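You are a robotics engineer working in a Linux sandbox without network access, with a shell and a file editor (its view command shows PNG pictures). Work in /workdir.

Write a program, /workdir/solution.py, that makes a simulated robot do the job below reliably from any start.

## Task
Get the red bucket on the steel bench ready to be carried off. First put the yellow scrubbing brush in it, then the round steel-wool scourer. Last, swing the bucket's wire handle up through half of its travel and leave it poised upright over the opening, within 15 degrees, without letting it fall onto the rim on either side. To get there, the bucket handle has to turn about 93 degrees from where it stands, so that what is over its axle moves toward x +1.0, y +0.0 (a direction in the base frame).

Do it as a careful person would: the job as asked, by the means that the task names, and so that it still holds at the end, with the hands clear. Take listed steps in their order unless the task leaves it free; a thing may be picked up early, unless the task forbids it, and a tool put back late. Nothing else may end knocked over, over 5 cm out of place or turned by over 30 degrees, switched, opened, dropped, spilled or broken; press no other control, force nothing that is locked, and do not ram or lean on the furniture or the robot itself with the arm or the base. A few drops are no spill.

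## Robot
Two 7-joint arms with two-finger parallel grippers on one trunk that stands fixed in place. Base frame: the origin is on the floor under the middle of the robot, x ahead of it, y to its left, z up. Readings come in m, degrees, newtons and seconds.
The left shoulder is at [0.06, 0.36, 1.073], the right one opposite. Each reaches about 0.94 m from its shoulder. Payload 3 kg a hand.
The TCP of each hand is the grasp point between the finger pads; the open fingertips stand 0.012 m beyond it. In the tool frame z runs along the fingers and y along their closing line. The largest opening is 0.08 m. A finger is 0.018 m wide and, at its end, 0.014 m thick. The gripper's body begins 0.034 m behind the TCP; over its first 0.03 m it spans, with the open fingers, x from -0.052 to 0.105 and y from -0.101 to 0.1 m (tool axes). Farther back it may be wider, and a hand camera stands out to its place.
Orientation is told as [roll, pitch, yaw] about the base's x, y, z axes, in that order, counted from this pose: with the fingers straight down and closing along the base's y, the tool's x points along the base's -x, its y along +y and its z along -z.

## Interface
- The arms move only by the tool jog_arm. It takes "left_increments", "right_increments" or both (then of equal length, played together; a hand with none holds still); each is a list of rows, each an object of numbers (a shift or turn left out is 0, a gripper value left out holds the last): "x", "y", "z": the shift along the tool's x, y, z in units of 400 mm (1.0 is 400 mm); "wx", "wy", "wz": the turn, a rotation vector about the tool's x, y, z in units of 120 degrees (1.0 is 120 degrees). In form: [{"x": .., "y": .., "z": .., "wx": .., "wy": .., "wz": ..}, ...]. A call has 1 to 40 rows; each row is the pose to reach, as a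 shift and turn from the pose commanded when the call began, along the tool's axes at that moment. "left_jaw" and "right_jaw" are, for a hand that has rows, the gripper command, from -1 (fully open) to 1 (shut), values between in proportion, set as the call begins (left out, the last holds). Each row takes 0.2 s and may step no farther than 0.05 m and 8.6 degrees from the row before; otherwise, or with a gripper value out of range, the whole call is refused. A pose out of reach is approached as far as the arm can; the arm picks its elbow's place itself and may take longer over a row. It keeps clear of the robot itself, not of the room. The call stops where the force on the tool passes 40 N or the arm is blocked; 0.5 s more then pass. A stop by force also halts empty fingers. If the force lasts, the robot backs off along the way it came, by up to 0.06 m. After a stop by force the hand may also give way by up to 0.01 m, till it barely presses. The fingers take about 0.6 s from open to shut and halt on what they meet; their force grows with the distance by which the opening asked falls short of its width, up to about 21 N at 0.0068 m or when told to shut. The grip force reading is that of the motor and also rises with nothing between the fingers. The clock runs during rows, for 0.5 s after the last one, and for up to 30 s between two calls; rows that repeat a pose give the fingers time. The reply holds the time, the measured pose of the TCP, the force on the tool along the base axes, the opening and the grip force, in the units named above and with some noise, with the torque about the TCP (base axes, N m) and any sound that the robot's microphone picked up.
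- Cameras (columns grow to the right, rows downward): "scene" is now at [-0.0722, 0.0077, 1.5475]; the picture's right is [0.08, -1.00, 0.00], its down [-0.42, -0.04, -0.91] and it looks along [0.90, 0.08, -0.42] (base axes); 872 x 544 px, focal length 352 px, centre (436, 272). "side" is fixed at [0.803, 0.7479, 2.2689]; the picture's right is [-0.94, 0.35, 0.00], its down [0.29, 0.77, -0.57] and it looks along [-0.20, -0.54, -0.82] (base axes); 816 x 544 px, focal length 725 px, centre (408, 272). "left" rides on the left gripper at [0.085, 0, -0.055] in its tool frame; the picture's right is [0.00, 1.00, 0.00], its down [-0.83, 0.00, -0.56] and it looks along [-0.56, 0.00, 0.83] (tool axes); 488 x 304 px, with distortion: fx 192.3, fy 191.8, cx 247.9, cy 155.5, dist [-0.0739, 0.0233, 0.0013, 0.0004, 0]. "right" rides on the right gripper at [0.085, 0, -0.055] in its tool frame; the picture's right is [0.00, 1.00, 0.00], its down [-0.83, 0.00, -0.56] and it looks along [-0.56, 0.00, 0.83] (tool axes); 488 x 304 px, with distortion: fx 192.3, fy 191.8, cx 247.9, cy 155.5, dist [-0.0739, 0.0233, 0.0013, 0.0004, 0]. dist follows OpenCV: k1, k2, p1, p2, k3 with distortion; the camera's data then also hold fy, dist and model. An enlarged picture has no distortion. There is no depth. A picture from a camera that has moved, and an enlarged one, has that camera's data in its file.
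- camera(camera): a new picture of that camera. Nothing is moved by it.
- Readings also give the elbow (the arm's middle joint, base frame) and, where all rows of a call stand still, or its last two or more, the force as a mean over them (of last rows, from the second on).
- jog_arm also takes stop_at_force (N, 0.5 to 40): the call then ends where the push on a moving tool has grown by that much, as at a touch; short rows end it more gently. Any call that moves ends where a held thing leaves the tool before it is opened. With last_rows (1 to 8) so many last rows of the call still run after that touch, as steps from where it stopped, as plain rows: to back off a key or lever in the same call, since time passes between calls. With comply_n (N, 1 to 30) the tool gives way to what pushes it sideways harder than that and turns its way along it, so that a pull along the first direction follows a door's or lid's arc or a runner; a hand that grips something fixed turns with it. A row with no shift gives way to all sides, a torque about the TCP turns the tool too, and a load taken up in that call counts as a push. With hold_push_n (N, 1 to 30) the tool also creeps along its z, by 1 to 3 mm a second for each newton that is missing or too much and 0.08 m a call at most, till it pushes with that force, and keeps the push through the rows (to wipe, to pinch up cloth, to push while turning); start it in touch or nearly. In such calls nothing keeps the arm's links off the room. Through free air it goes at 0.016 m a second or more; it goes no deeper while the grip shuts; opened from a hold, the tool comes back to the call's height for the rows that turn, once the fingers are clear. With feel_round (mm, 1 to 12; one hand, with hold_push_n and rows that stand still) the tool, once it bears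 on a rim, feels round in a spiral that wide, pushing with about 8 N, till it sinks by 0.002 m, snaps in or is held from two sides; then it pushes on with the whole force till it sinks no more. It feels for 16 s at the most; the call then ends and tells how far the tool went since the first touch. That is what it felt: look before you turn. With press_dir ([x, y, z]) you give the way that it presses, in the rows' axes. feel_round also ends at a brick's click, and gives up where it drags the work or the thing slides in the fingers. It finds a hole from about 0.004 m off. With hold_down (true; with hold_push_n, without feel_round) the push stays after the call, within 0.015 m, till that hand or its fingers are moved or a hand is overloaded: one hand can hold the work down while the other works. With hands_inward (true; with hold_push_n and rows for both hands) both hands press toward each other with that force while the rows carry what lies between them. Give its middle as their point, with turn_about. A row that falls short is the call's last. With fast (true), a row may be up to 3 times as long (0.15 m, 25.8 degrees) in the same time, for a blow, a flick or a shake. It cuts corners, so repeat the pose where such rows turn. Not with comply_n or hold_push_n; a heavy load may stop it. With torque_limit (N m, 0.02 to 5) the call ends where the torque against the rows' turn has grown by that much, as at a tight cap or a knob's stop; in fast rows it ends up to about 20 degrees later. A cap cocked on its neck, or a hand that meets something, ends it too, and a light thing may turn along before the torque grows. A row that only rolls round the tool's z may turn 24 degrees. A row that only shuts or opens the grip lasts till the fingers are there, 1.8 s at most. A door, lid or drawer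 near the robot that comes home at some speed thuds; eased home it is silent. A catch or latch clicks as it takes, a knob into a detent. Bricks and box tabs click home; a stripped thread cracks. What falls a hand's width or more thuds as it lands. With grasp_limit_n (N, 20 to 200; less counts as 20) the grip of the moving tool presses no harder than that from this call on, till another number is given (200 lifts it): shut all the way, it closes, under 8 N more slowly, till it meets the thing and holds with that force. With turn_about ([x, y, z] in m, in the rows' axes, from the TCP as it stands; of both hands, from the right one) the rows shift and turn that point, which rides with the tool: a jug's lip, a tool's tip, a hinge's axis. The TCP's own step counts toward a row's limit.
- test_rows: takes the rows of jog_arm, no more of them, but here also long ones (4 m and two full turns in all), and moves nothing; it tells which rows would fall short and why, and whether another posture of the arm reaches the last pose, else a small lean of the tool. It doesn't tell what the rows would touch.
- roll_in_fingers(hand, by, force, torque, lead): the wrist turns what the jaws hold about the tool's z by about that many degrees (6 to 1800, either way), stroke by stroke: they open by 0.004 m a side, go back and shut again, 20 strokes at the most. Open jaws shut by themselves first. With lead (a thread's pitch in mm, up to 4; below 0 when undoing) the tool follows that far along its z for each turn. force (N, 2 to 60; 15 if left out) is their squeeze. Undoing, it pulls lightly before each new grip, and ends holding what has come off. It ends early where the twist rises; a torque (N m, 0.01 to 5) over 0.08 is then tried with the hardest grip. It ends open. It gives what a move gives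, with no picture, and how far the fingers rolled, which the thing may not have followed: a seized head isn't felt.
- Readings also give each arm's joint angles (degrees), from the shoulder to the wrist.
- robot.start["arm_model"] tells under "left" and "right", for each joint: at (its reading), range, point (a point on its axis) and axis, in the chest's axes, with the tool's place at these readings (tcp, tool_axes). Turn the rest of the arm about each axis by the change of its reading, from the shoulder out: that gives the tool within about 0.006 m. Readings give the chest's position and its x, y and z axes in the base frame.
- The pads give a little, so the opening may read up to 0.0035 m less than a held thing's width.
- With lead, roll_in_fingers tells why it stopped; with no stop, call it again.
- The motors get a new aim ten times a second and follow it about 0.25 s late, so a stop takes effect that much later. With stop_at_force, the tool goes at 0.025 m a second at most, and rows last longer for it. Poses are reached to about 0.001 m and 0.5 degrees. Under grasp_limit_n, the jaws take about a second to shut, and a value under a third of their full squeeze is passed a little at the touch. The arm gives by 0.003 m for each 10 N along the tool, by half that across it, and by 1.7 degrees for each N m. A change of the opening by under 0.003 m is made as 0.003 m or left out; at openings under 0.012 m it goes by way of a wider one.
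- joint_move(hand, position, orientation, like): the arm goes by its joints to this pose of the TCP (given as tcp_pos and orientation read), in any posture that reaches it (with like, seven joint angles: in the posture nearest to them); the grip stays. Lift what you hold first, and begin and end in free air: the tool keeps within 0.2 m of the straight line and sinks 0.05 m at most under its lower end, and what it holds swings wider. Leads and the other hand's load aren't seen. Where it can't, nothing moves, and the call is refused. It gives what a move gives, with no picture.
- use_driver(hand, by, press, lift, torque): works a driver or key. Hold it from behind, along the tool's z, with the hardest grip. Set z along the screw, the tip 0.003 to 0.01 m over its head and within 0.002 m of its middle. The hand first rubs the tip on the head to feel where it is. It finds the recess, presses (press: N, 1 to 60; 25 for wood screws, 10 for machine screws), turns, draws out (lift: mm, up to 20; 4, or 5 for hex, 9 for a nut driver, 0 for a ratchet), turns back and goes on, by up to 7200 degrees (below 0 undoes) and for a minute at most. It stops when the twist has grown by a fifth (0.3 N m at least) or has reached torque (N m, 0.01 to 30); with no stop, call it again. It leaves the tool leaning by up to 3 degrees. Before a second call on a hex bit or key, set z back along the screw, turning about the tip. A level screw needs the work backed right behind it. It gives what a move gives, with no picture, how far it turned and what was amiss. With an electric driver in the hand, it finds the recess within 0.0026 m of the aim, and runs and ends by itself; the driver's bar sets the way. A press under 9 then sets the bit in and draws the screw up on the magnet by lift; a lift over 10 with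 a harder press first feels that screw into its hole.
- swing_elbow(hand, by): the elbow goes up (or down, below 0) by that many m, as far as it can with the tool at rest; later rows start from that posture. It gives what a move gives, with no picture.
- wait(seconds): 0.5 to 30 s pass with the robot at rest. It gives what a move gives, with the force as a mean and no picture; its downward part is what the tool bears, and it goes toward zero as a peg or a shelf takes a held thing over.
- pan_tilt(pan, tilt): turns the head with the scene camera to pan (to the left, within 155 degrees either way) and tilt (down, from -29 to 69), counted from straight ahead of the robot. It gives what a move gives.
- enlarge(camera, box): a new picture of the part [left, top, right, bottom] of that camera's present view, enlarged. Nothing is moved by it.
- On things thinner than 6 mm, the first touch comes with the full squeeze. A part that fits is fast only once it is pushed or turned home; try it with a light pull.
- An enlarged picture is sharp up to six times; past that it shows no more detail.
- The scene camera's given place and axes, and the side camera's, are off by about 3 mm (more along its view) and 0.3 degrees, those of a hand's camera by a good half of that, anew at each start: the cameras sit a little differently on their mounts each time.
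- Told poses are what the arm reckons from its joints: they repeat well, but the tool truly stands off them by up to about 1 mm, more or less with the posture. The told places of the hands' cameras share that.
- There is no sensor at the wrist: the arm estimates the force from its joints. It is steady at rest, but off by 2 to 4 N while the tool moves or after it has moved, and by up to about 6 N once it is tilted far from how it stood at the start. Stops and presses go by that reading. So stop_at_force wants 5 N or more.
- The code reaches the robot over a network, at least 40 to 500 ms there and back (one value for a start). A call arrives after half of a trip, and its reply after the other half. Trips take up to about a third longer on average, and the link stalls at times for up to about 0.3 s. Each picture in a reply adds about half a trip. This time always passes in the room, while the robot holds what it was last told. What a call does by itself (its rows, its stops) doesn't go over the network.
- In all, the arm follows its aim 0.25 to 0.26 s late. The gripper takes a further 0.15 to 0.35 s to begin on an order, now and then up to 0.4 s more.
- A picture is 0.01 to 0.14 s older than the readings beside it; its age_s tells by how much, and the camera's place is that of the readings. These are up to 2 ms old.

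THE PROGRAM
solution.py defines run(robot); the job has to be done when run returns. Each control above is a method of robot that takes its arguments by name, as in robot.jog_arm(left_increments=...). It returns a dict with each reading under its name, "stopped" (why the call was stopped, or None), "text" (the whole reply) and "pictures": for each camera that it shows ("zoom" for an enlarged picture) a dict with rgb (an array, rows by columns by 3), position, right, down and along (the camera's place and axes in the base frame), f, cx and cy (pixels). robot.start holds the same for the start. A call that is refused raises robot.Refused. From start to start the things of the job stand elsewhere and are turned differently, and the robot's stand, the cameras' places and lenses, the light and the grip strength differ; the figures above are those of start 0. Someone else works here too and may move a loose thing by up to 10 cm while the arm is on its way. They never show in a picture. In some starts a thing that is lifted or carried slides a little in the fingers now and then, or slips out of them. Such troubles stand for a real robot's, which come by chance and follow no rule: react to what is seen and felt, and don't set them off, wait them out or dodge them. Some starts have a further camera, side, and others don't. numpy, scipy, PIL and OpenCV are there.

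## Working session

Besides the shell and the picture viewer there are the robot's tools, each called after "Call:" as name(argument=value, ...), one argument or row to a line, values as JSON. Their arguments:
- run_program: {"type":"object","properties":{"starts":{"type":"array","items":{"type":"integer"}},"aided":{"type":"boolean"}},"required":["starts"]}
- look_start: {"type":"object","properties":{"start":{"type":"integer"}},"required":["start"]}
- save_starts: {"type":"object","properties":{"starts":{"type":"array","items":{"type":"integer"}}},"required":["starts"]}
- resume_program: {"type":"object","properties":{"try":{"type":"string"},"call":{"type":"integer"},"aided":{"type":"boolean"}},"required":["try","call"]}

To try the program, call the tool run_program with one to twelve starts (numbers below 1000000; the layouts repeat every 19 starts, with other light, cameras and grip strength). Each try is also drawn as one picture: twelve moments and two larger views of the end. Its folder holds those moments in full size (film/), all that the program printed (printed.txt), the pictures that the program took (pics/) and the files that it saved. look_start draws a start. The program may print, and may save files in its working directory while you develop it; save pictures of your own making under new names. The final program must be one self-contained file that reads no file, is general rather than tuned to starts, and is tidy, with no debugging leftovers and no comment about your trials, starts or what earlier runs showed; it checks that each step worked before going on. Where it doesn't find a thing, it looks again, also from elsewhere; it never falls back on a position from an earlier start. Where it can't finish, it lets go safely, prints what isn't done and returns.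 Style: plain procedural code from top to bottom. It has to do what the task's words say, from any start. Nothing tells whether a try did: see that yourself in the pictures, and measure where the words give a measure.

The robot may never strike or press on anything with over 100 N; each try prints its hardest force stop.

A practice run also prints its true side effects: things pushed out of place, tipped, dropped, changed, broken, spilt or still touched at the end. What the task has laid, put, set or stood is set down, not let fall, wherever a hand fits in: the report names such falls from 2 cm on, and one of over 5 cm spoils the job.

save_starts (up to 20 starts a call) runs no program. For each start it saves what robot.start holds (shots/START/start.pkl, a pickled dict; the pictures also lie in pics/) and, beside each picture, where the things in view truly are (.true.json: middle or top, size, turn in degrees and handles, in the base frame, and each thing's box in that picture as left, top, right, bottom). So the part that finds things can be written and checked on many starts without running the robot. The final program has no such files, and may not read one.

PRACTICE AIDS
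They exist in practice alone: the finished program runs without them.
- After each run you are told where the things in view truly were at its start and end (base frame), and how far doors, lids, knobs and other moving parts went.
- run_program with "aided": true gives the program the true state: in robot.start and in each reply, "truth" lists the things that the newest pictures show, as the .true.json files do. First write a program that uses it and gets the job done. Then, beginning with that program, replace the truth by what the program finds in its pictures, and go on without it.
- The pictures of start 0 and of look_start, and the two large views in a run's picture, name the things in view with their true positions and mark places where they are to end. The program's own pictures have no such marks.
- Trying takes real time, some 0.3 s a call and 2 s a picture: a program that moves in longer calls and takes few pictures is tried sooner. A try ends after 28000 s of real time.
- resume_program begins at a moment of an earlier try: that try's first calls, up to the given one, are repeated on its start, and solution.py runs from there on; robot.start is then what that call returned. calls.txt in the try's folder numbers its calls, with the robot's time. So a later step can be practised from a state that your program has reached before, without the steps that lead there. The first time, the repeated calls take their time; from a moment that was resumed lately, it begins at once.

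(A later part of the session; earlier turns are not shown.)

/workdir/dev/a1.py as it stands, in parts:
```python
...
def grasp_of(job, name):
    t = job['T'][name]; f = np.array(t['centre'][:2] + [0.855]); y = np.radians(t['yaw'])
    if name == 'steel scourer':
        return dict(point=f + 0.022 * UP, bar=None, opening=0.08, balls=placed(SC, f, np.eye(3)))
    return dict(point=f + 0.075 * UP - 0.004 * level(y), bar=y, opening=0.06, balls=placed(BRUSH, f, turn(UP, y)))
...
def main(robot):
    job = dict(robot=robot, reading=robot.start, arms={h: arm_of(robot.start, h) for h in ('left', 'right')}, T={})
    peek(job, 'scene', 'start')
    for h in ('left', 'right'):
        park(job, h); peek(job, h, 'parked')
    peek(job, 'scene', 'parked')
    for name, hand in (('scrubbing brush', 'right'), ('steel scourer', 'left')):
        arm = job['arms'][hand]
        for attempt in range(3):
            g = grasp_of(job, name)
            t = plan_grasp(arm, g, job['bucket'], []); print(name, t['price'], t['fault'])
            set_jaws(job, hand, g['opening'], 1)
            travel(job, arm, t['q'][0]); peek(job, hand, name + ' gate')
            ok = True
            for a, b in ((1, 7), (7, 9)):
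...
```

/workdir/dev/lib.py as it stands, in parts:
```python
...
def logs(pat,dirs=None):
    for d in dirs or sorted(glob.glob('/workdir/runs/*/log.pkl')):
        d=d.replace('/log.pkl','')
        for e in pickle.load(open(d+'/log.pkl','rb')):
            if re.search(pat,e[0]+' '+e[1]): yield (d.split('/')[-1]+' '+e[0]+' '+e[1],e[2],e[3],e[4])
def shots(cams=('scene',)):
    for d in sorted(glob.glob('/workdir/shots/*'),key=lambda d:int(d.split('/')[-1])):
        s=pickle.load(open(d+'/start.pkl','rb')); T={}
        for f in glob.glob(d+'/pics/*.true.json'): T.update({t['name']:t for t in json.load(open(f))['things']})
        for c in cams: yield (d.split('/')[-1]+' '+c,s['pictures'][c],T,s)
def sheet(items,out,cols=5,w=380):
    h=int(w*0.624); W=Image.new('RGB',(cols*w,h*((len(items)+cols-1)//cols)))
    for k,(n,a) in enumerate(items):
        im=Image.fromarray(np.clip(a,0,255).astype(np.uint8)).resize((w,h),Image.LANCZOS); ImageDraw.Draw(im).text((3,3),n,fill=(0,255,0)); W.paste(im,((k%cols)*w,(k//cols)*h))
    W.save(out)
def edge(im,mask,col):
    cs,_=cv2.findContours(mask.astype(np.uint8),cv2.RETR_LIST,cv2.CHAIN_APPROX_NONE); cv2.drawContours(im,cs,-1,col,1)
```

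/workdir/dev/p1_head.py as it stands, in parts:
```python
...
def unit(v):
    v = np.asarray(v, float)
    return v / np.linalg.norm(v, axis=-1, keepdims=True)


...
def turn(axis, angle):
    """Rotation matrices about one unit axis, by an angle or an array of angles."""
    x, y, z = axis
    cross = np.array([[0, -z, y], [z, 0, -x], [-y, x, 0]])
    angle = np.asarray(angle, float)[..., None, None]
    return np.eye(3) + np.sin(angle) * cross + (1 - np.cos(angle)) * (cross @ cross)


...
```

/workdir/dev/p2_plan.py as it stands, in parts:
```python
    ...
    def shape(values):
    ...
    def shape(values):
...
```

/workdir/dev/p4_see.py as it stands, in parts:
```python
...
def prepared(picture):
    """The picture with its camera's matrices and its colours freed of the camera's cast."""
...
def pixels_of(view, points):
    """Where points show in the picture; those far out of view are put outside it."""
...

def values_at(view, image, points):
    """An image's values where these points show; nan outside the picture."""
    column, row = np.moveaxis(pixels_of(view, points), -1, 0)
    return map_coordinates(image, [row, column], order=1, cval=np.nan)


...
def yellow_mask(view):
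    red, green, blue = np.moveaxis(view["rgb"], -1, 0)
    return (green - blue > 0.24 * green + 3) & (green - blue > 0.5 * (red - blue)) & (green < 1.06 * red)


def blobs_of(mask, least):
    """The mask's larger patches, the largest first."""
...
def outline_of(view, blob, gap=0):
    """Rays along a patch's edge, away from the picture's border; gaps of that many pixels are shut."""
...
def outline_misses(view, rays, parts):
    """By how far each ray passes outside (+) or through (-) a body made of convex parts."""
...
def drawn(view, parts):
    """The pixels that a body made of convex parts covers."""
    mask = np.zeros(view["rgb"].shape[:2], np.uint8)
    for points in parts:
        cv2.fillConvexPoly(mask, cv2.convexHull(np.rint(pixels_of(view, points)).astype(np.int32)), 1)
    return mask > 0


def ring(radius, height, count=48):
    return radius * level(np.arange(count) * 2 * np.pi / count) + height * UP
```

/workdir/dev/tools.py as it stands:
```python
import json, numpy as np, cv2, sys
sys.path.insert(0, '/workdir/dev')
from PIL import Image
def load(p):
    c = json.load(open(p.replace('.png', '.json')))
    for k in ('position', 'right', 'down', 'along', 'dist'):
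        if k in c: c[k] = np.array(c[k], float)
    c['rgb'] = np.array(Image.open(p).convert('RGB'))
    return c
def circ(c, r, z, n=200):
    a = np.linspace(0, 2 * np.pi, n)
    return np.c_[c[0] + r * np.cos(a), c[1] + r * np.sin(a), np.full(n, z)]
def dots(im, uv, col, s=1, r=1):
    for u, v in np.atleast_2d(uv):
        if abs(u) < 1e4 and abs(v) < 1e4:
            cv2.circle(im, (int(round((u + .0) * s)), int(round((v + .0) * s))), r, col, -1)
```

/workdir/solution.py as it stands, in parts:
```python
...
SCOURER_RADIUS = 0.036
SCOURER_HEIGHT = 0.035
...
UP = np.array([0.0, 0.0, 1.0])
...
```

View /workdir/viz/a.png

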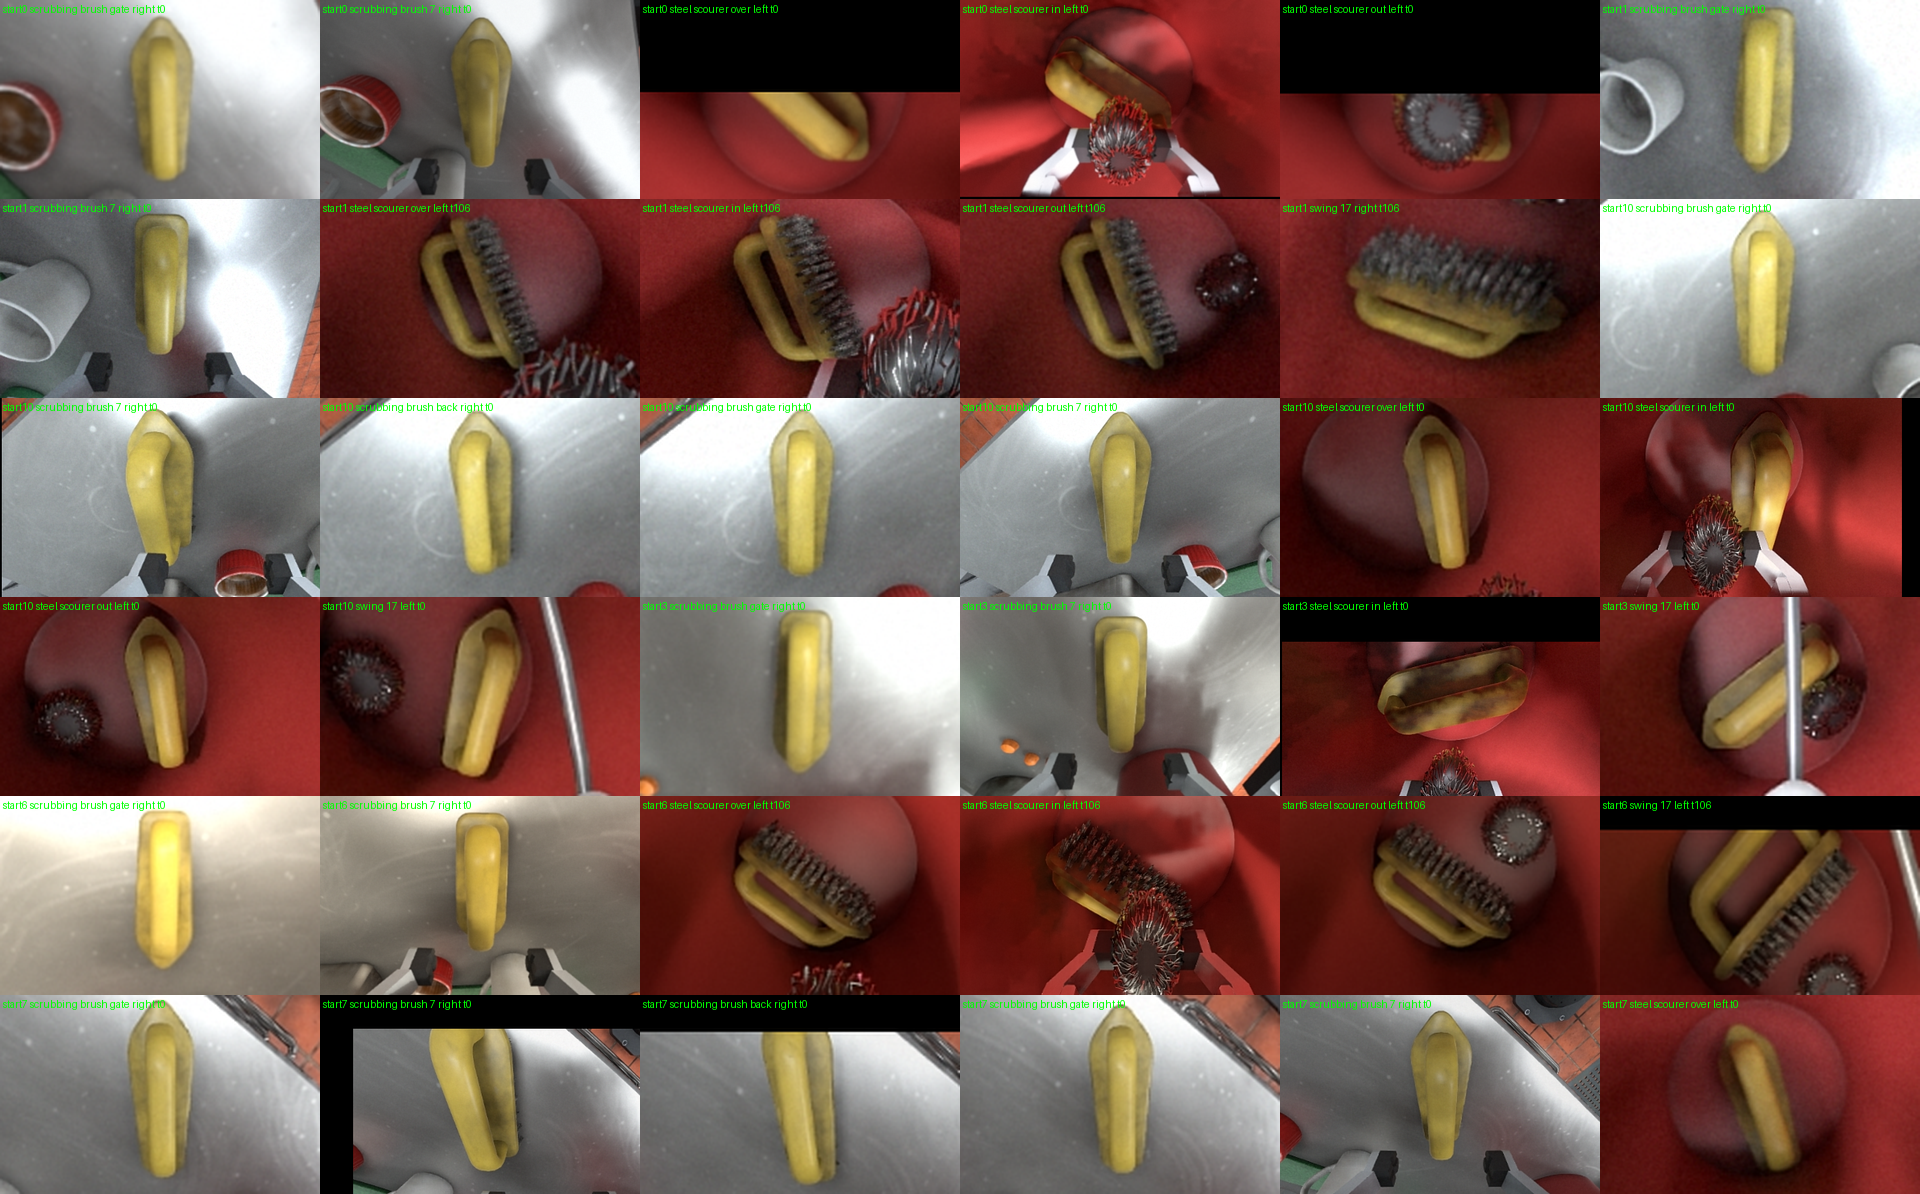

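View /workdir/viz/b.png

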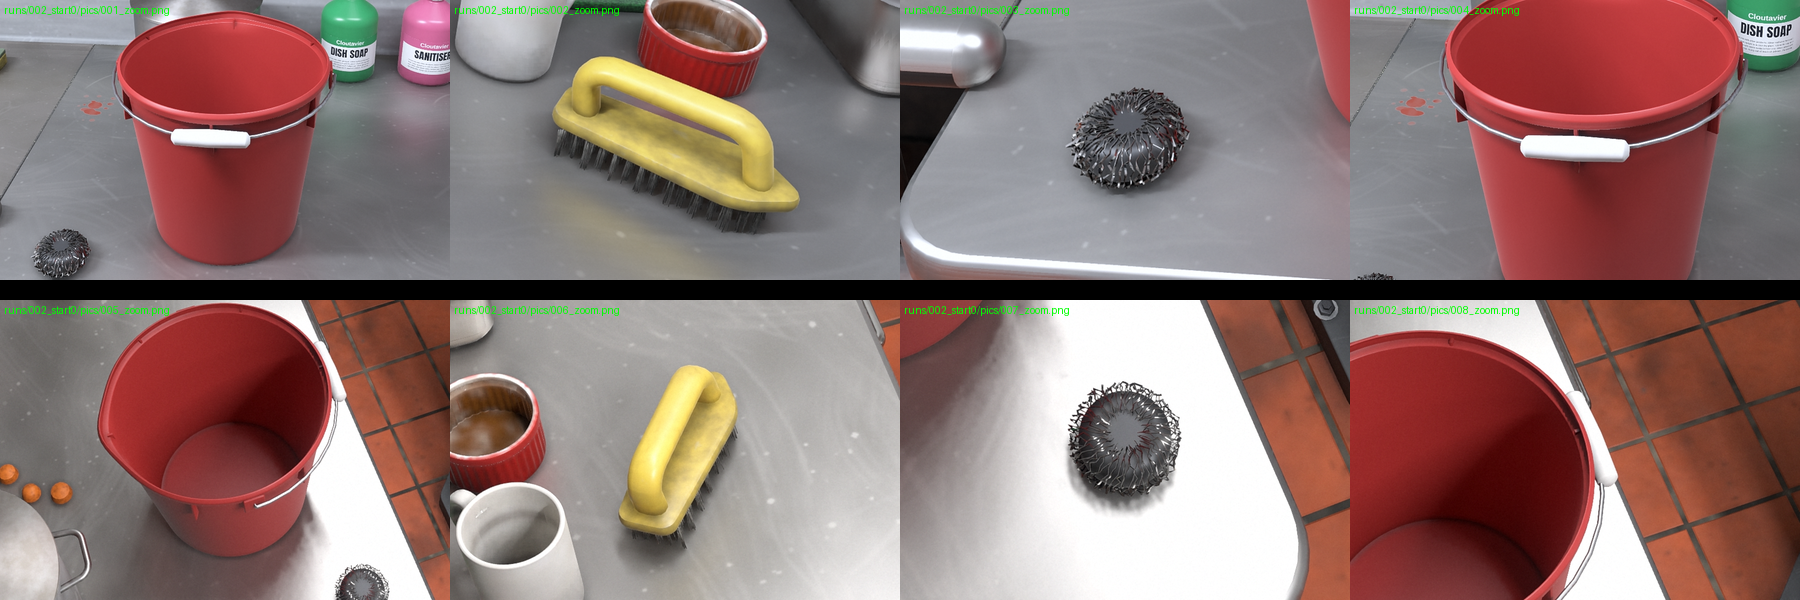

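```bash
cd /workdir; cat > /tmp/t5.py <<'E'
exec(open('/workdir/dev/lib.py').read())
exec(open('/workdir/dev/tools.py').read().split('def ')[0]) if 0 else None
SPH=unit(np.vstack([ring(np.cos(e),np.sin(e),12) for e in np.radians([-60,-30,0,30,60])]+[[UP,-UP]]))
def bparts(d):
    xb,xs,xm,ym,xn,yn,w,z0,z1,c, x1,x2,zh,ry,rz,c1,c2,z3,z4=d
    half=[(xb,w-c),(xb+c,w),(xs,w),(xm,ym),(xn,yn)]
    plate=np.array([(x,s*y,z) for x,y in half for s in(-1,1) for z in (z0,z1)])
    path=np.array([(x1,0,0.04),(x1+.001,0,z3),(x1+c1,0,zh),(x2-c2,0,zh),(x2-.002,0,z4),(x2,0,0.04)])
    ball=SPH*[rz,ry,rz]
    return [plate]+[np.vstack([a+ball,b+ball]) for a,b in zip(path,path[1:])]
d0=np.array([-.081,.035,.06,.021,.081,.004,.031,.027,.040,.008,-.063,.05,.074,.0127,.01,.012,.016,.062,.06])
S=[]
src=list(logs('parked (scene|right)|brush (7|gate|back|9) '))+list(shots(('side',)) if 0 else [])
T0={t['name']:t for t in json.load(open('/workdir/shots/0/pics/000_scene.true.json'))['things']}
for k in (2,6):
    p=json.load(open(f'/workdir/runs/002_start0/pics/00{k}_zoom.json')); p['rgb']=np.array(Image.open(f'/workdir/runs/002_start0/pics/00{k}_zoom.png').convert('RGB')); src+= [(f'z{k} z{k}',p,T0,None)]*3
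def pose(T):
    t=T['scrubbing brush']; return np.array(t['centre'][:2]+[.855]),turn(UP,np.radians(t['yaw']))
for n,p,T,r in src:
    v=prepared(p); f,R=pose(T); P=[f+x@R.T for x in bparts(d0)]
    m=drawn(v,P); bl=[b for b in blobs_of(yellow_mask(v),50) if (b&m).sum()>0.5*b.sum()]
    if not bl: print('none',n); continue
    rays=outline_of(v,bl[0])
    S.append((n,v,rays,f,R))
keys=sorted({(n.split()[0],n.split()[-1]) for n,*_ in S}); D=len(d0)+1
def res(x):
    d=x[:D-1]; bias=x[D-1]; out=[]; P0=bparts(d)
    for n,v,rays,f,R in S:
        k=keys.index((n.split()[0],n.split()[-1])); e=x[D+6*k:D+6+6*k]
        Q=v['axes'].T@Rot.from_rotvec(e[:3]).as_matrix()@v['axes']
        vv=dict(v,position=v['position']+e[3:]@v['axes'])
        m=outline_misses(vv,rays@Q.T,[f+x@R.T for x in P0])
        m=m-bias*np.linalg.norm(f-v['position'])/v['lens'][0,0]
        out.append(m/0.001*0.2)
    for k,(a,c) in enumerate(keys):
        e=x[D+6*k:D+6+6*k]; s=0.55 if c=='right' else 1
        out.append(np.r_[e[:3]/np.radians(0.3*s),e[3:]/(0.003*s)]*0.3)
    return np.concatenate(out)
x0=np.r_[d0,0,np.zeros(6*len(keys))]
from scipy.sparse import lil_matrix
N=len(res(x0)); J=lil_matrix((N,len(x0)),dtype=int); i=0
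for n,v,rays,f,R in S:
    k=keys.index((n.split()[0],n.split()[-1])); J[i:i+len(rays),:D]=1; J[i:i+len(rays),D+6*k:D+6+6*k]=1; i+=len(rays)
for j in range(6*len(keys)): J[i+j,D+j]=1
r=least_squares(res,x0,loss='cauchy',f_scale=0.3,x_scale=np.r_[[.001]*(D-1),.3,[.002]*(6*len(keys))],jac_sparsity=J,max_nfev=40)
print(dict(zip('xb,xs,xm,ym,xn,yn,w,z0,z1,c,x1,x2,zh,ry,rz,c1,c2,z3,z4,bias'.split(','),np.round(r.x[:D],4).tolist())))
for k,key in enumerate(keys): print(key,np.round(np.degrees(r.x[D+6*k:D+3+6*k]),2),np.round(1000*r.x[D+3+6*k:D+6+6*k],1))
print(np.percentile(res(r.x)*5,[5,25,50,75,95]))
it=[]
for n,v,rays,f,R in S[-7:]+S[:13]:
    k=keys.index((n.split()[0],n.split()[-1])); e=r.x[D+6*k:D+6+6*k]
    Q=v['axes'].T@Rot.from_rotvec(e[:3]).as_matrix()@v['axes']
    vv=dict(v,position=v['position']+e[3:]@v['axes'],axes=v['axes']@Q.T)
    im=np.clip(v['rgb'],0,255).astype(np.uint8).copy(); edge(im,drawn(vv,[f+x@R.T for x in bparts(r.x[:D-1])]),(0,0,255))
    px=pixels_of(v,f+[0,0,.04]); h=int(0.1/np.linalg.norm(f-v['position'])*v['lens'][0,0]); im=cv2.copyMakeBorder(im,600,600,600,600,cv2.BORDER_CONSTANT); x,y=int(px[0])+600,int(px[1])+600
    it.append((n,im[y-h:y+h,x-int(1.6*h):x+int(1.6*h)]))
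sheet(it,'/workdir/viz/a.png',cols=5,w=380)
E
time python /tmp/t5.py
```

```text
{'xb': -0.0782, 'xs': 0.0356, 'xm': 0.0592, 'ym': 0.0238, 'xn': 0.08, 'yn': 0.0022, 'w': 0.0259, 'z0': 0.0249, 'z1': 0.0357, 'c': 0.0114, 'x1': -0.0651, 'x2': 0.0516, 'zh': 0.0756, 'ry': 0.0136, 'rz': 0.0099, 'c1': 0.0115, 'c2': 0.0161, 'z3': 0.0628, 'z4': 0.0607, 'bias': 0.3107}
('005_start0', 'right') [0.15 0.03 0.  ] [ 0.3 -2.7 -1.3]
('005_start0', 'scene') [-0.06  0.03  0.01] [ 0.3  1.3 -0.5]
('006_start1', 'right') [ 0.05 -0.02 -0.02] [1.1 1.  0.7]
('006_start1', 'scene') [ 0.04  0.2  -0.07] [ 2.7 -0.8 -1.1]
('006_start10', 'right') [ 0.12  0.05 -0.02] [-0.4  0.5 -0.9]
('006_start10', 'scene') [ 0.05 -0.21 -0.01] [-3.2 -0.7  1.3]
('006_start3', 'right') [ 0.03 -0.07  0.01] [-0.6 -1.1 -3.2]
('006_start3', 'scene') [-0.07  0.06  0.  ] [1.  1.1 0.1]
('006_start6', 'right') [ 0.08 -0.13 -0.04] [-1.2 -0.6  0.1]
('006_start6', 'scene') [ 0.19  0.12 -0.05] [ 1.7 -3.   0.2]
('006_start7', 'right') [0.1  0.15 0.06] [-0.7  0.5 -3.3]
('006_start7', 'scene') [ 0.02  0.01 -0.01] [ 0.4 -0.3  0. ]
('006_start8', 'right') [-0.06  0.1   0.04] [ 2.2  2.9 -1.6]
('006_start8', 'scene') [-0.01  0.09  0.  ] [ 1.4  0.3 -0.4]
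('z2', 'z2') [-0.15  0.   -0.02] [ 0.8  0.4 -0.4]
('z6', 'z6') [-0.18 -0.02 -0.04] [-0.9  2.5  0.6]
[-6.9912 -1.5421 -0.0501  1.0946  3.0662]
real	0m39.872s
user	0m39.696s
sys	0m0.324s
```

View /workdir/viz/a.png

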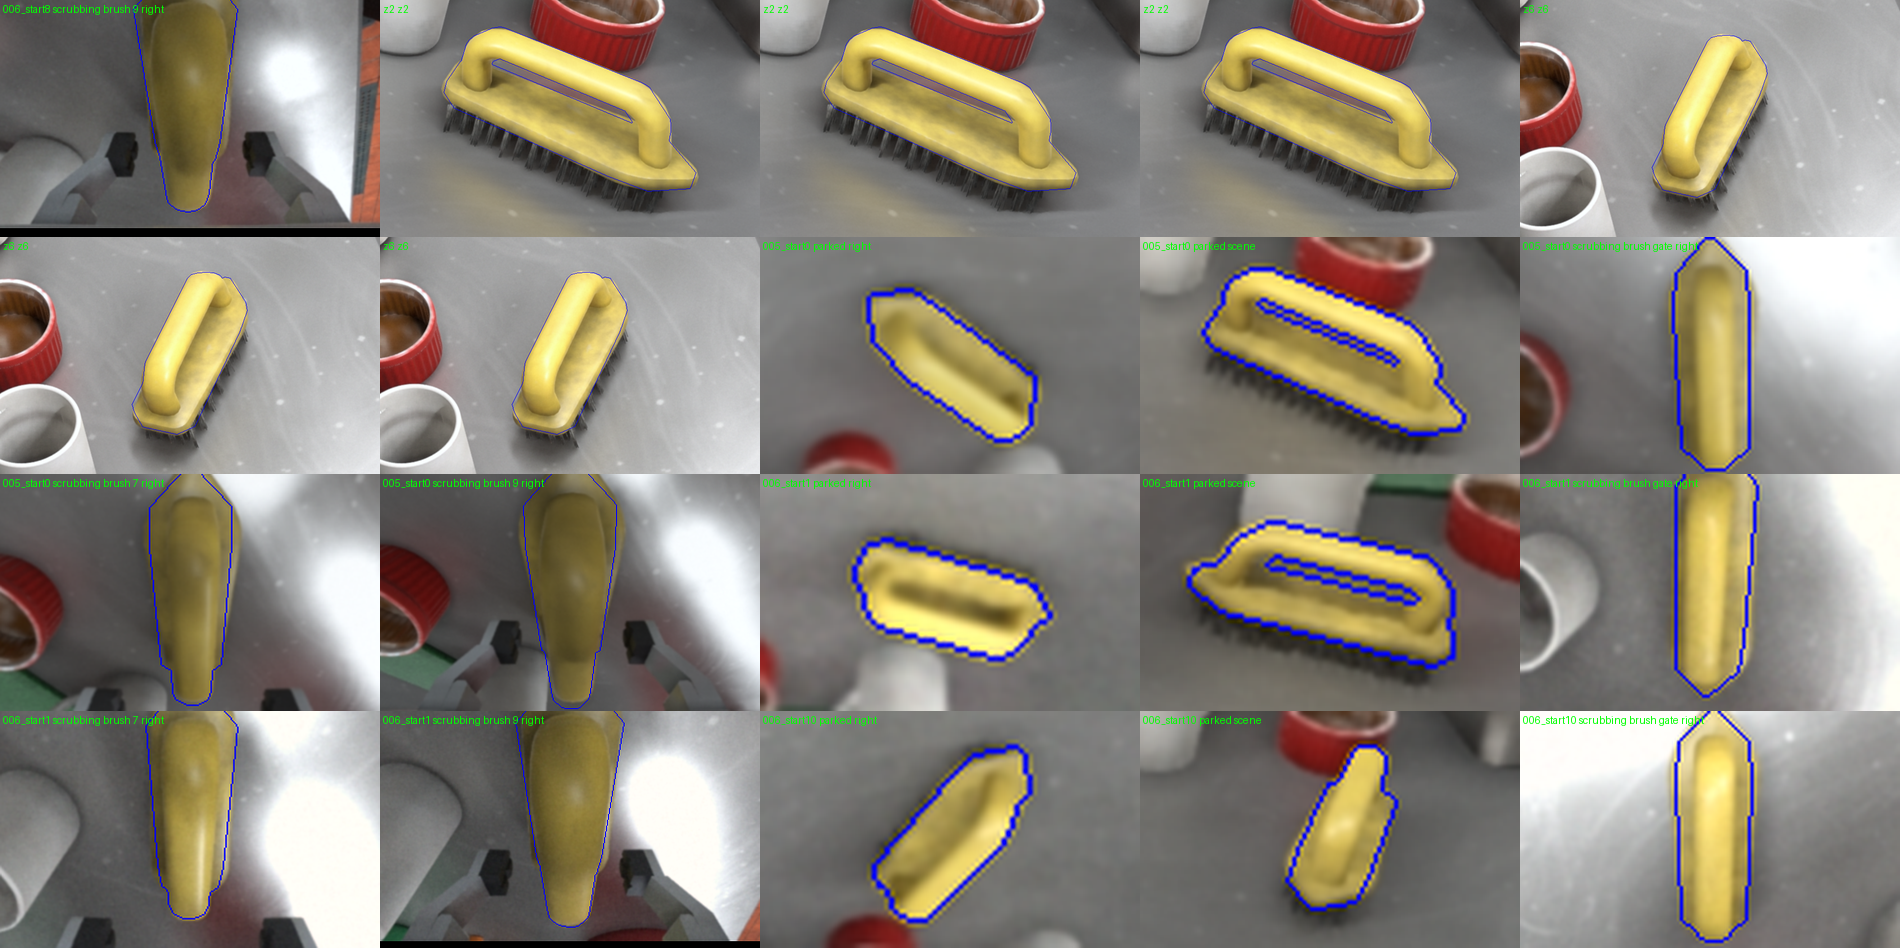

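```bash
cd /workdir; sed -i 's/z3,z4=d/z3,z4,w2,rp=d/; s/(xs,w),(xm,ym)/(xs,w2),(xm,ym)/; s/.016,.062,.06\])/.016,.062,.06,.031,.011])/; s/z3,z4,bias/z3,z4,w2,rp,bias/; s/ball=SPH\*\[rz,ry,rz\]/ball=SPH*[rp,ry,rz]/; s/.081,.004,.031,.027/.081,.004,.025,.027/' /tmp/t5.py; time python /tmp/t5.py | (head -1; tail -1)
```

```text
{'xb': -0.0793, 'xs': 0.0358, 'xm': 0.0601, 'ym': 0.0229, 'xn': 0.0801, 'yn': 0.0035, 'w': 0.0223, 'z0': 0.0254, 'z1': 0.0358, 'c': 0.008, 'x1': -0.0644, 'x2': 0.0506, 'zh': 0.0759, 'ry': 0.0134, 'rz': 0.0103, 'c1': 0.0116, 'c2': 0.0159, 'z3': 0.0626, 'z4': 0.0603, 'w2': 0.0298, 'rp': 0.0114, 'bias': 0.1773}
real	0m41.070s
user	0m41.016s
sys	0m0.260s
```

```bash
cd /workdir; cat > /tmp/t6.py <<'E'
exec(open('/workdir/dev/lib.py').read())
def maps(view):
    bright=np.log(view['rgb'].max(2)+8)
    rough=np.log(cv2.GaussianBlur(np.abs(bright-cv2.GaussianBlur(bright,(0,0),1.5)),(0,0),1.5)+0.004)
    return bright,rough
it=[]
for n,p,T,r in list(logs('parked (scene|left)|scourer (gate|7|9|out|back)'))+list(shots()):
    v=prepared(p); c=np.array(T['steel scourer']['centre'])
    px=pixels_of(v,c); d=np.linalg.norm(c-v['position']); h=int(0.08/d*v['lens'][0,0])
    x,y=int(px[0])+400,int(px[1])+400
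    if not(400<x<400+p['rgb'].shape[1] and 400<y<400+p['rgb'].shape[0]): continue
    b,ro=maps(v)
    crop=lambda a:cv2.copyMakeBorder(a,400,400,400,400,cv2.BORDER_CONSTANT)[y-h:y+h,x-h:x+h]
    a=np.hstack([crop(v['rgb']),np.repeat(crop((ro+5.5)*80)[...,None],3,2)])
    it.append((n[4:] if len(n)>10 else n,cv2.copyMakeBorder(a,0,int(h*.5),0,0,cv2.BORDER_CONSTANT)))
print(len(it))
sheet(it[:64],'/workdir/viz/a.png',cols=8,w=240)
E
python /tmp/t6.py
```

```text
64
```

View /workdir/viz/a.png

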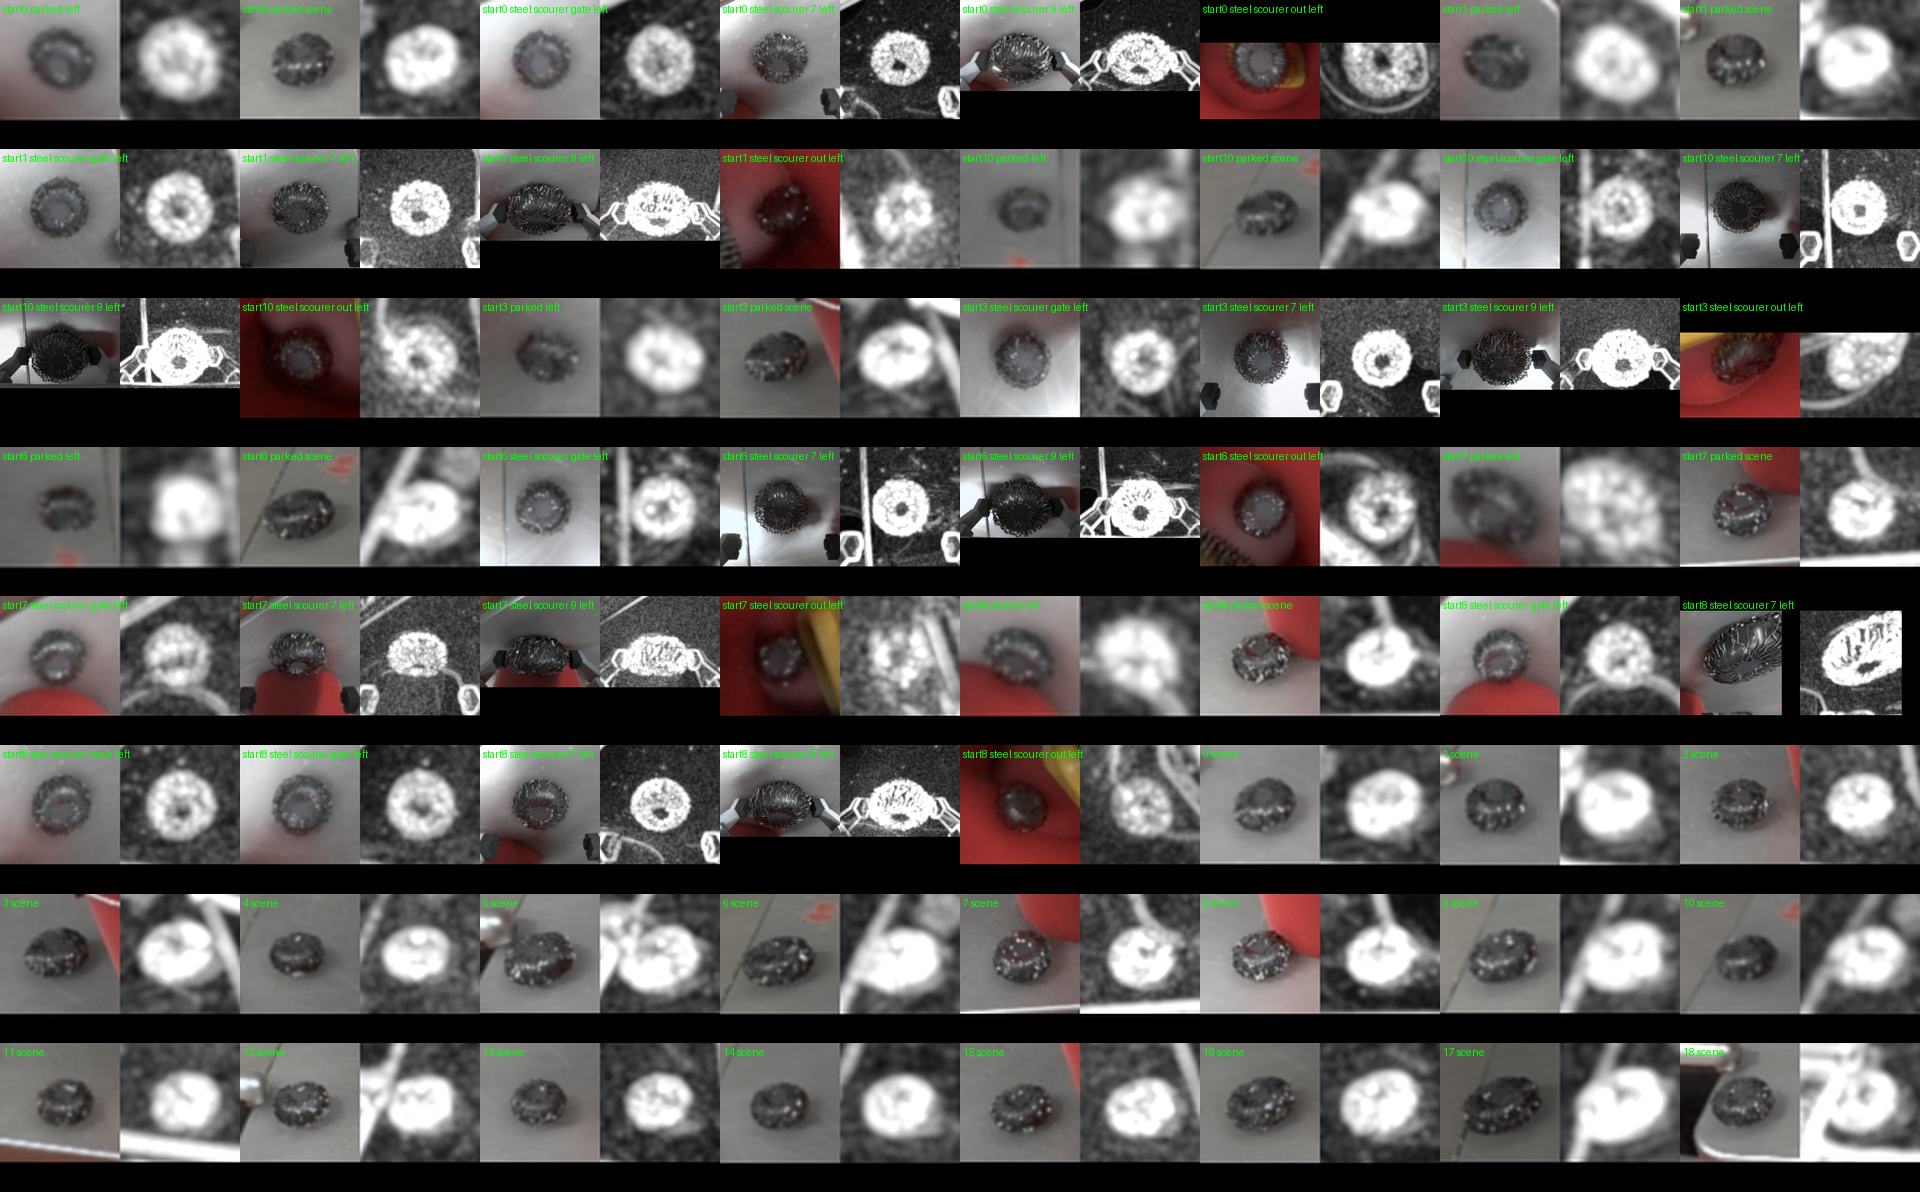

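```bash
cd /workdir; python - <<'E'
s=open('dev/p4_see.py').read()
s+='''def fit_outlines(sights, parts_of, first, hold, scales):
    """The values at which a body's outline runs along the seen ones, as (view, rays), and their mean misfit.

    hold tells how strongly each value is kept at its first guess. What misses by far has no say.
    """
    def residuals(values, scale):
        parts = parts_of(values)
        miss = np.concatenate([outline_misses(view, rays, parts) for view, rays in sights]) / scale
        return np.r_[miss / np.sqrt(1 + miss ** 2), hold * (values - first)]

    values = first
    for scale in scales:
        fit = least_squares(residuals, values, args=(scale,), x_scale=0.01, max_nfev=10, ftol=1e-3)
        values = fit.x
    return values, np.mean(fit.fun[:-len(first)] ** 2)


'''
open('dev/p4_see.py','w').write(s)
E
cat > dev/p5_find.py <<'E'
# ---------------------------------------------------------------- finding the things

def scourer_scores(view, spots):
    """How much each spot shows a grey patch of the scourer's shape, rougher and darker than what is round it."""
    bright = np.log(view["rgb"].max(2) + 8)
    rough = np.log(cv2.GaussianBlur(np.abs(bright - cv2.GaussianBlur(bright, (0, 0), 1.5)), (0, 0), 1.2) + 0.004)
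    colour = np.ptp(view["rgb"], axis=2) / (view["rgb"].max(2) + 15)
    radii = np.array([SCOURER_RADIUS, SCOURER_RADIUS, 0.6 * SCOURER_HEIGHT])
    sight = unit((spots - view["position"]) / radii)
    across = unit(np.cross(sight, (0.7, 0.7, 0.01)))
    rim = (ring(1, 0, 16)[:, :2] @ np.stack([across, np.cross(sight, across)], 1)) * radii
    blur = 3.5 * np.linalg.norm(spots - view["position"], axis=1) / view["lens"][0, 0] / SCOURER_RADIUS
    inner = spots[:, None] + np.multiply.outer([0.55, 0.72, 0.9], rim)
    outer = spots[:, None] + (np.array([1.06, 1.2])[:, None] + blur)[..., None, None] * rim
    (bright_in, rough_in, colour_in), (bright_out, rough_out) = (
        values_at(view, [bright, rough, colour], inner), values_at(view, [bright, rough], outer))
    rays = (np.clip(np.sort(rough_in, 0)[:2].mean(0) - rough_out.mean(0), -0.5, 1.5)
            + np.clip(bright_out.mean(0) - bright_in.mean(0), -0.4, 0.3)
            - 2 * np.maximum(colour_in.mean(0) - 0.25, 0))
    return np.nansum(rays, 1) / np.maximum(np.isfinite(rays).sum(1), 13)


def grid_round(middle, half_x, half_y, step):
    x, y = np.meshgrid(np.arange(-half_x, half_x + step / 2, step), np.arange(-half_y, half_y + step / 2, step))
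    return middle + np.c_[x.ravel(), y.ravel(), np.zeros(x.size)]
E
python - <<'E'
s=open('/workdir/dev/p4_see.py').read()
s=s.replace('''def values_at(view, image, points):
    """An image's values where these points show; nan outside the picture."""
    column, row = np.moveaxis(pixels_of(view, points), -1, 0)
    return map_coordinates(image, [row, column], order=1, cval=np.nan)''','''def values_at(view, images, points):
    """Each image's values where these points show; nan outside the picture."""
    column, row = np.moveaxis(pixels_of(view, points), -1, 0)
    return [map_coordinates(image, [row, column], order=1, cval=np.nan) for image in images]''')
open('/workdir/dev/p4_see.py','w').write(s)
E
cat > /tmp/t7.py <<'E'
exec(open('/workdir/dev/lib.py').read())
for n,p,T,r in list(logs('parked|scourer (gate|7|9|out|back)|before swing'))+list(shots()):
    v=prepared(p); c=np.array(T['steel scourer']['centre']); 
    if c[2]<.9 and 'out' not in n and 'before' not in n: c[2]=.855+.0175
    t=time.time()
    G=grid_round(np.array([.75,0,.8725]),.4,.8,.008); s=scourer_scores(v,G)
    d=np.linalg.norm(G[:,:2]-c[:2],axis=1)
    k=np.argmax(np.where(d>0.04,s,-9))
    F=grid_round(c,.012,.012,.001); f=scourer_scores(v,F); w=np.exp((f-f.max())/0.03); e=(w@F/w.sum()-c)*1000
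    print(n.ljust(42),'true %.2f coarse %.2f'%(f.max(),s[d<.012].max()),np.round(e[:2],1),' other %.2f'%s[k],G[k,:2],round(time.time()-t,2))
E
python /tmp/t7.py
```

```text
005_start0 parked left                     true 1.75 coarse 1.70 [ 0.7 -1.9]  other 0.89 [1.03 0.28] 0.34
005_start0 parked right                    true 0.00 coarse 0.00 [-0. -0.]  other 1.06 [1.086 0.088] 0.24
005_start0 parked scene                    true 1.79 coarse 1.77 [ 4.8 -0.4]  other 0.88 [1.07  0.624] 0.39
005_start0 steel scourer gate left         true 1.72 coarse 1.66 [-0.4 -1.2]  other 1.06 [1.046 0.36 ] 0.27
005_start0 steel scourer 7 left            true 1.72 coarse 1.64 [0.2 0.2]  other 0.99 [0.718 0.368] 0.21
005_start0 steel scourer 9 left            true 1.02 coarse 0.94 [-2.5  0.7]  other 0.77 [0.622 0.344] 0.22
005_start0 steel scourer out left          true 1.09 coarse -0.07 [ 2.4 -2. ]  other 0.66 [ 1.03  -0.616] 0.23
005_start0 before swing scene              true -0.36 coarse -0.58 [ 8.4 -3.4]  other 0.91 [ 0.374 -0.352] 0.37
006_start1 parked left                     true 1.74 coarse 1.72 [ 4.3 -6.2]  other 0.90 [0.958 0.736] 0.3
006_start1 parked right                    true 1.45 coarse 1.36 [ 5.5 -8.5]  other 0.75 [0.734 0.176] 0.25
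006_start1 parked scene                    true 1.71 coarse 1.64 [6.3 8.6]  other 1.15 [0.51  0.672] 0.38
006_start1 steel scourer gate left         true 1.77 coarse 1.60 [-1.1 -1.7]  other 0.70 [0.998 0.728] 0.24
006_start1 steel scourer 7 left            true 1.53 coarse 1.44 [ 1.6 -1.9]  other 0.92 [0.758 0.32 ] 0.23
006_start1 steel scourer 9 left            true 0.81 coarse 0.71 [-6.9 -2.2]  other 0.58 [0.782 0.28 ] 0.22
006_start1 steel scourer out left          true 1.05 coarse 0.87 [-1.2 -0.8]  other 0.93 [ 0.35 -0.64] 0.25
006_start1 before swing scene              true -0.17 coarse -0.15 [-0.9 -9.8]  other 1.09 [0.51 0.68] 0.36
006_start10 parked left                    true 1.53 coarse 1.52 [ 1.7 -0.1]  other 0.88 [1.126 0.336] 0.3
006_start10 parked right                   true 0.05 coarse 0.00 [-1.7  6.2]  other 0.88 [ 0.998 -0.336] 0.25
006_start10 parked scene                   true 1.64 coarse 1.60 [-0.3 -5.7]  other 1.02 [0.462 0.736] 0.38
006_start10 steel scourer gate left        true 1.45 coarse 1.38 [-0.2  0.3]  other 1.16 [0.806 0.328] 0.24
006_start10 steel scourer 7 left           true 1.69 coarse 1.57 [-0.6 -1.6]  other 0.51 [0.814 0.592] 0.23
006_start10 steel scourer 9 left           true 1.53 coarse 1.48 [3.4 1.4]  other 0.60 [0.918 0.488] 0.22
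006_start10 steel scourer out left         true 1.02 coarse 0.95 [-2.5  1.7]  other 1.02 [ 0.574 -0.096] 0.25
006_start10 before swing scene             true -0.75 coarse -0.79 [ 7.9 -5.6]  other 1.00 [0.462 0.736] 0.38
006_start3 parked left                     true 1.79 coarse 1.78 [0.  1.6]  other 0.91 [0.998 0.248] 0.26
006_start3 parked right                    true 0.44 coarse 0.38 [4.1 4.6]  other 1.03 [1.014 0.032] 0.25
006_start3 parked scene                    true 1.60 coarse 1.55 [10.   7.6]  other 0.91 [1.046 0.568] 0.37
006_start3 steel scourer gate left         true 1.73 coarse 1.63 [-1.8  1.4]  other 1.13 [0.854 0.424] 0.22
006_start3 steel scourer 7 left            true 1.77 coarse 1.62 [-1.8  1.4]  other 0.64 [0.646 0.312] 0.21
006_start3 steel scourer 9 left            true 1.45 coarse 1.23 [-2.3 -0.5]  other 0.61 [0.782 0.28 ] 0.19
006_start3 steel scourer out left          true 0.87 coarse 0.78 [1.9 6.3]  other 1.07 [ 0.606 -0.784] 0.22
006_start3 before swing scene              true -0.58 coarse -0.68 [8.3 4.1]  other 0.88 [1.046 0.568] 0.35
006_start6 parked left                     true 1.62 coarse 1.60 [-0.3  1.5]  other 0.93 [1.118 0.296] 0.24
006_start6 parked right                    true 0.26 coarse 0.22 [7.7 6.6]  other 0.87 [ 0.51  -0.496] 0.24
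006_start6 parked scene                    true 1.57 coarse 1.53 [-6.7  1.6]  other 1.11 [0.902 0.376] 0.36
006_start6 steel scourer gate left         true 1.60 coarse 1.57 [-1.7 -4.3]  other 1.09 [0.798 0.256] 0.22
006_start6 steel scourer 7 left            true 1.78 coarse 1.72 [-1.1 -1.4]  other 0.69 [0.87  0.464] 0.21
006_start6 steel scourer 9 left            true 1.53 coarse 1.46 [ 0.2 -0.1]  other 0.66 [0.926 0.44 ] 0.2
006_start6 steel scourer out left          true 1.52 coarse 1.37 [-3.5 -1.2]  other 0.86 [ 0.478 -0.04 ] 0.24
006_start6 before swing scene              true -0.76 coarse -0.82 [ 0.3 -0.2]  other 0.89 [ 0.406 -0.336] 0.37
006_start7 parked left                     true 1.55 coarse 1.49 [-0.1 -7.9]  other 0.87 [1.15  0.744] 0.25
006_start7 parked right                    true 0.00 coarse 0.00 [-0.  0.]  other 1.07 [1.038 0.04 ] 0.25
006_start7 parked scene                    true 1.58 coarse 1.53 [-1.4 -2.7]  other 0.94 [ 1.15  -0.328] 0.39
006_start7 steel scourer gate left         true 1.47 coarse 1.42 [-0.7 -5. ]  other 0.93 [ 0.854 -0.272] 0.26
006_start7 steel scourer 7 left            true 1.26 coarse 1.12 [-3.9 -2.1]  other 1.06 [ 0.606 -0.088] 0.26
006_start7 steel scourer 9 left            true 1.03 coarse 0.92 [-10.7  -0.7]  other 1.00 [ 0.726 -0.752] 0.25
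006_start7 steel scourer out left          true 0.99 coarse 0.98 [-0.8  2.1]  other 0.80 [ 0.446 -0.112] 0.24
006_start7 before swing scene              true -0.48 coarse -0.75 [-11.2  11.8]  other 0.94 [ 1.15  -0.328] 0.37
006_start8 parked left                     true 1.67 coarse 1.66 [-1.5 -1. ]  other 1.00 [0.654 0.632] 0.25
006_start8 parked right                    true 0.66 coarse 0.53 [  1.4 -10.8]  other 0.96 [1.102 0.072] 0.26
006_start8 parked scene                    true 1.71 coarse 1.67 [3.6 1.1]  other 0.97 [1.126 0.608] 0.39
006_start8 steel scourer gate left         true 1.71 coarse 1.71 [ 0.6 -0.7]  other 0.89 [ 1.07  -0.688] 0.25
006_start8 steel scourer 7 left            true 1.25 coarse 1.23 [ 3.2 -8. ]  other 1.21 [ 0.83  -0.712] 0.26
006_start8 steel scourer back left         true 1.76 coarse 1.75 [ 1.  -1.3]  other 0.91 [ 1.054 -0.672] 0.25
006_start8 steel scourer gate left         true 1.78 coarse 1.76 [ 1.4 -0.3]  other 0.87 [ 1.062 -0.592] 0.26
006_start8 steel scourer 7 left            true 1.52 coarse 1.47 [ 2.6 -2.4]  other 1.03 [0.79 0.32] 0.23
006_start8 steel scourer 9 left            true 1.00 coarse 0.84 [-2.8  2.9]  other 0.62 [0.646 0.248] 0.23
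006_start8 steel scourer out left          true 1.20 coarse 1.09 [3.5 0.2]  other 1.01 [1.102 0.032] 0.25
006_start8 before swing scene              true -0.26 coarse -0.32 [  5.5 -10.9]  other 0.95 [1.118 0.624] 0.39
0 scene                                    true 1.80 coarse 1.76 [ 5.1 -1.2]  other 0.93 [1.062 0.632] 0.4
1 scene                                    true 1.69 coarse 1.63 [6.3 8.8]  other 1.09 [0.51  0.672] 0.43
2 scene                                    true 1.74 coarse 1.70 [8.2 3.4]  other 0.89 [0.438 0.672] 0.39
3 scene                                    true 1.58 coarse 1.52 [9.9 7.8]  other 0.91 [1.046 0.568] 0.39
4 scene                                    true 1.71 coarse 1.67 [6.4 5.7]  other 0.83 [0.43  0.624] 0.38
5 scene                                    true 1.37 coarse 1.30 [-4.4 -6.2]  other 1.10 [0.414 0.384] 0.39
6 scene                                    true 1.65 coarse 1.64 [-8.5  3.2]  other 1.11 [0.902 0.376] 0.38
7 scene                                    true 1.57 coarse 1.56 [-2.8 -3.5]  other 0.94 [ 1.15  -0.328] 0.38
8 scene                                    true 1.72 coarse 1.71 [ 2.  -0.7]  other 1.05 [1.118 0.624] 0.38
9 scene                                    true 1.72 coarse 1.69 [-0.5 -1.6]  other 0.94 [1.142 0.8  ] 0.38
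10 scene                                   true 1.66 coarse 1.63 [ 0.6 -6.8]  other 0.98 [0.462 0.736] 0.4
11 scene                                   true 1.77 coarse 1.72 [ 5.9 -1.5]  other 0.98 [0.478 0.72 ] 0.39
12 scene                                   true 1.52 coarse 1.50 [ 1.4 -1.3]  other 1.00 [0.47  0.672] 0.39
13 scene                                   true 1.74 coarse 1.68 [5.3 6. ]  other 0.95 [0.438 0.672] 0.36
14 scene                                   true 1.71 coarse 1.64 [2.2 3.1]  other 0.90 [1.014 0.576] 0.37
15 scene                                   true 1.77 coarse 1.73 [-6.1 -3.2]  other 0.87 [0.422 0.304] 0.37
16 scene                                   true 1.76 coarse 1.76 [4.  2.6]  other 0.98 [ 0.366 -0.504] 0.37
17 scene                                   true 1.76 coarse 1.73 [1.  3.1]  other 1.02 [1.142 0.768] 0.41
18 scene                                   true 1.12 coarse 1.06 [  4.1 -10.1]  other 0.93 [1.07  0.624] 0.36
```

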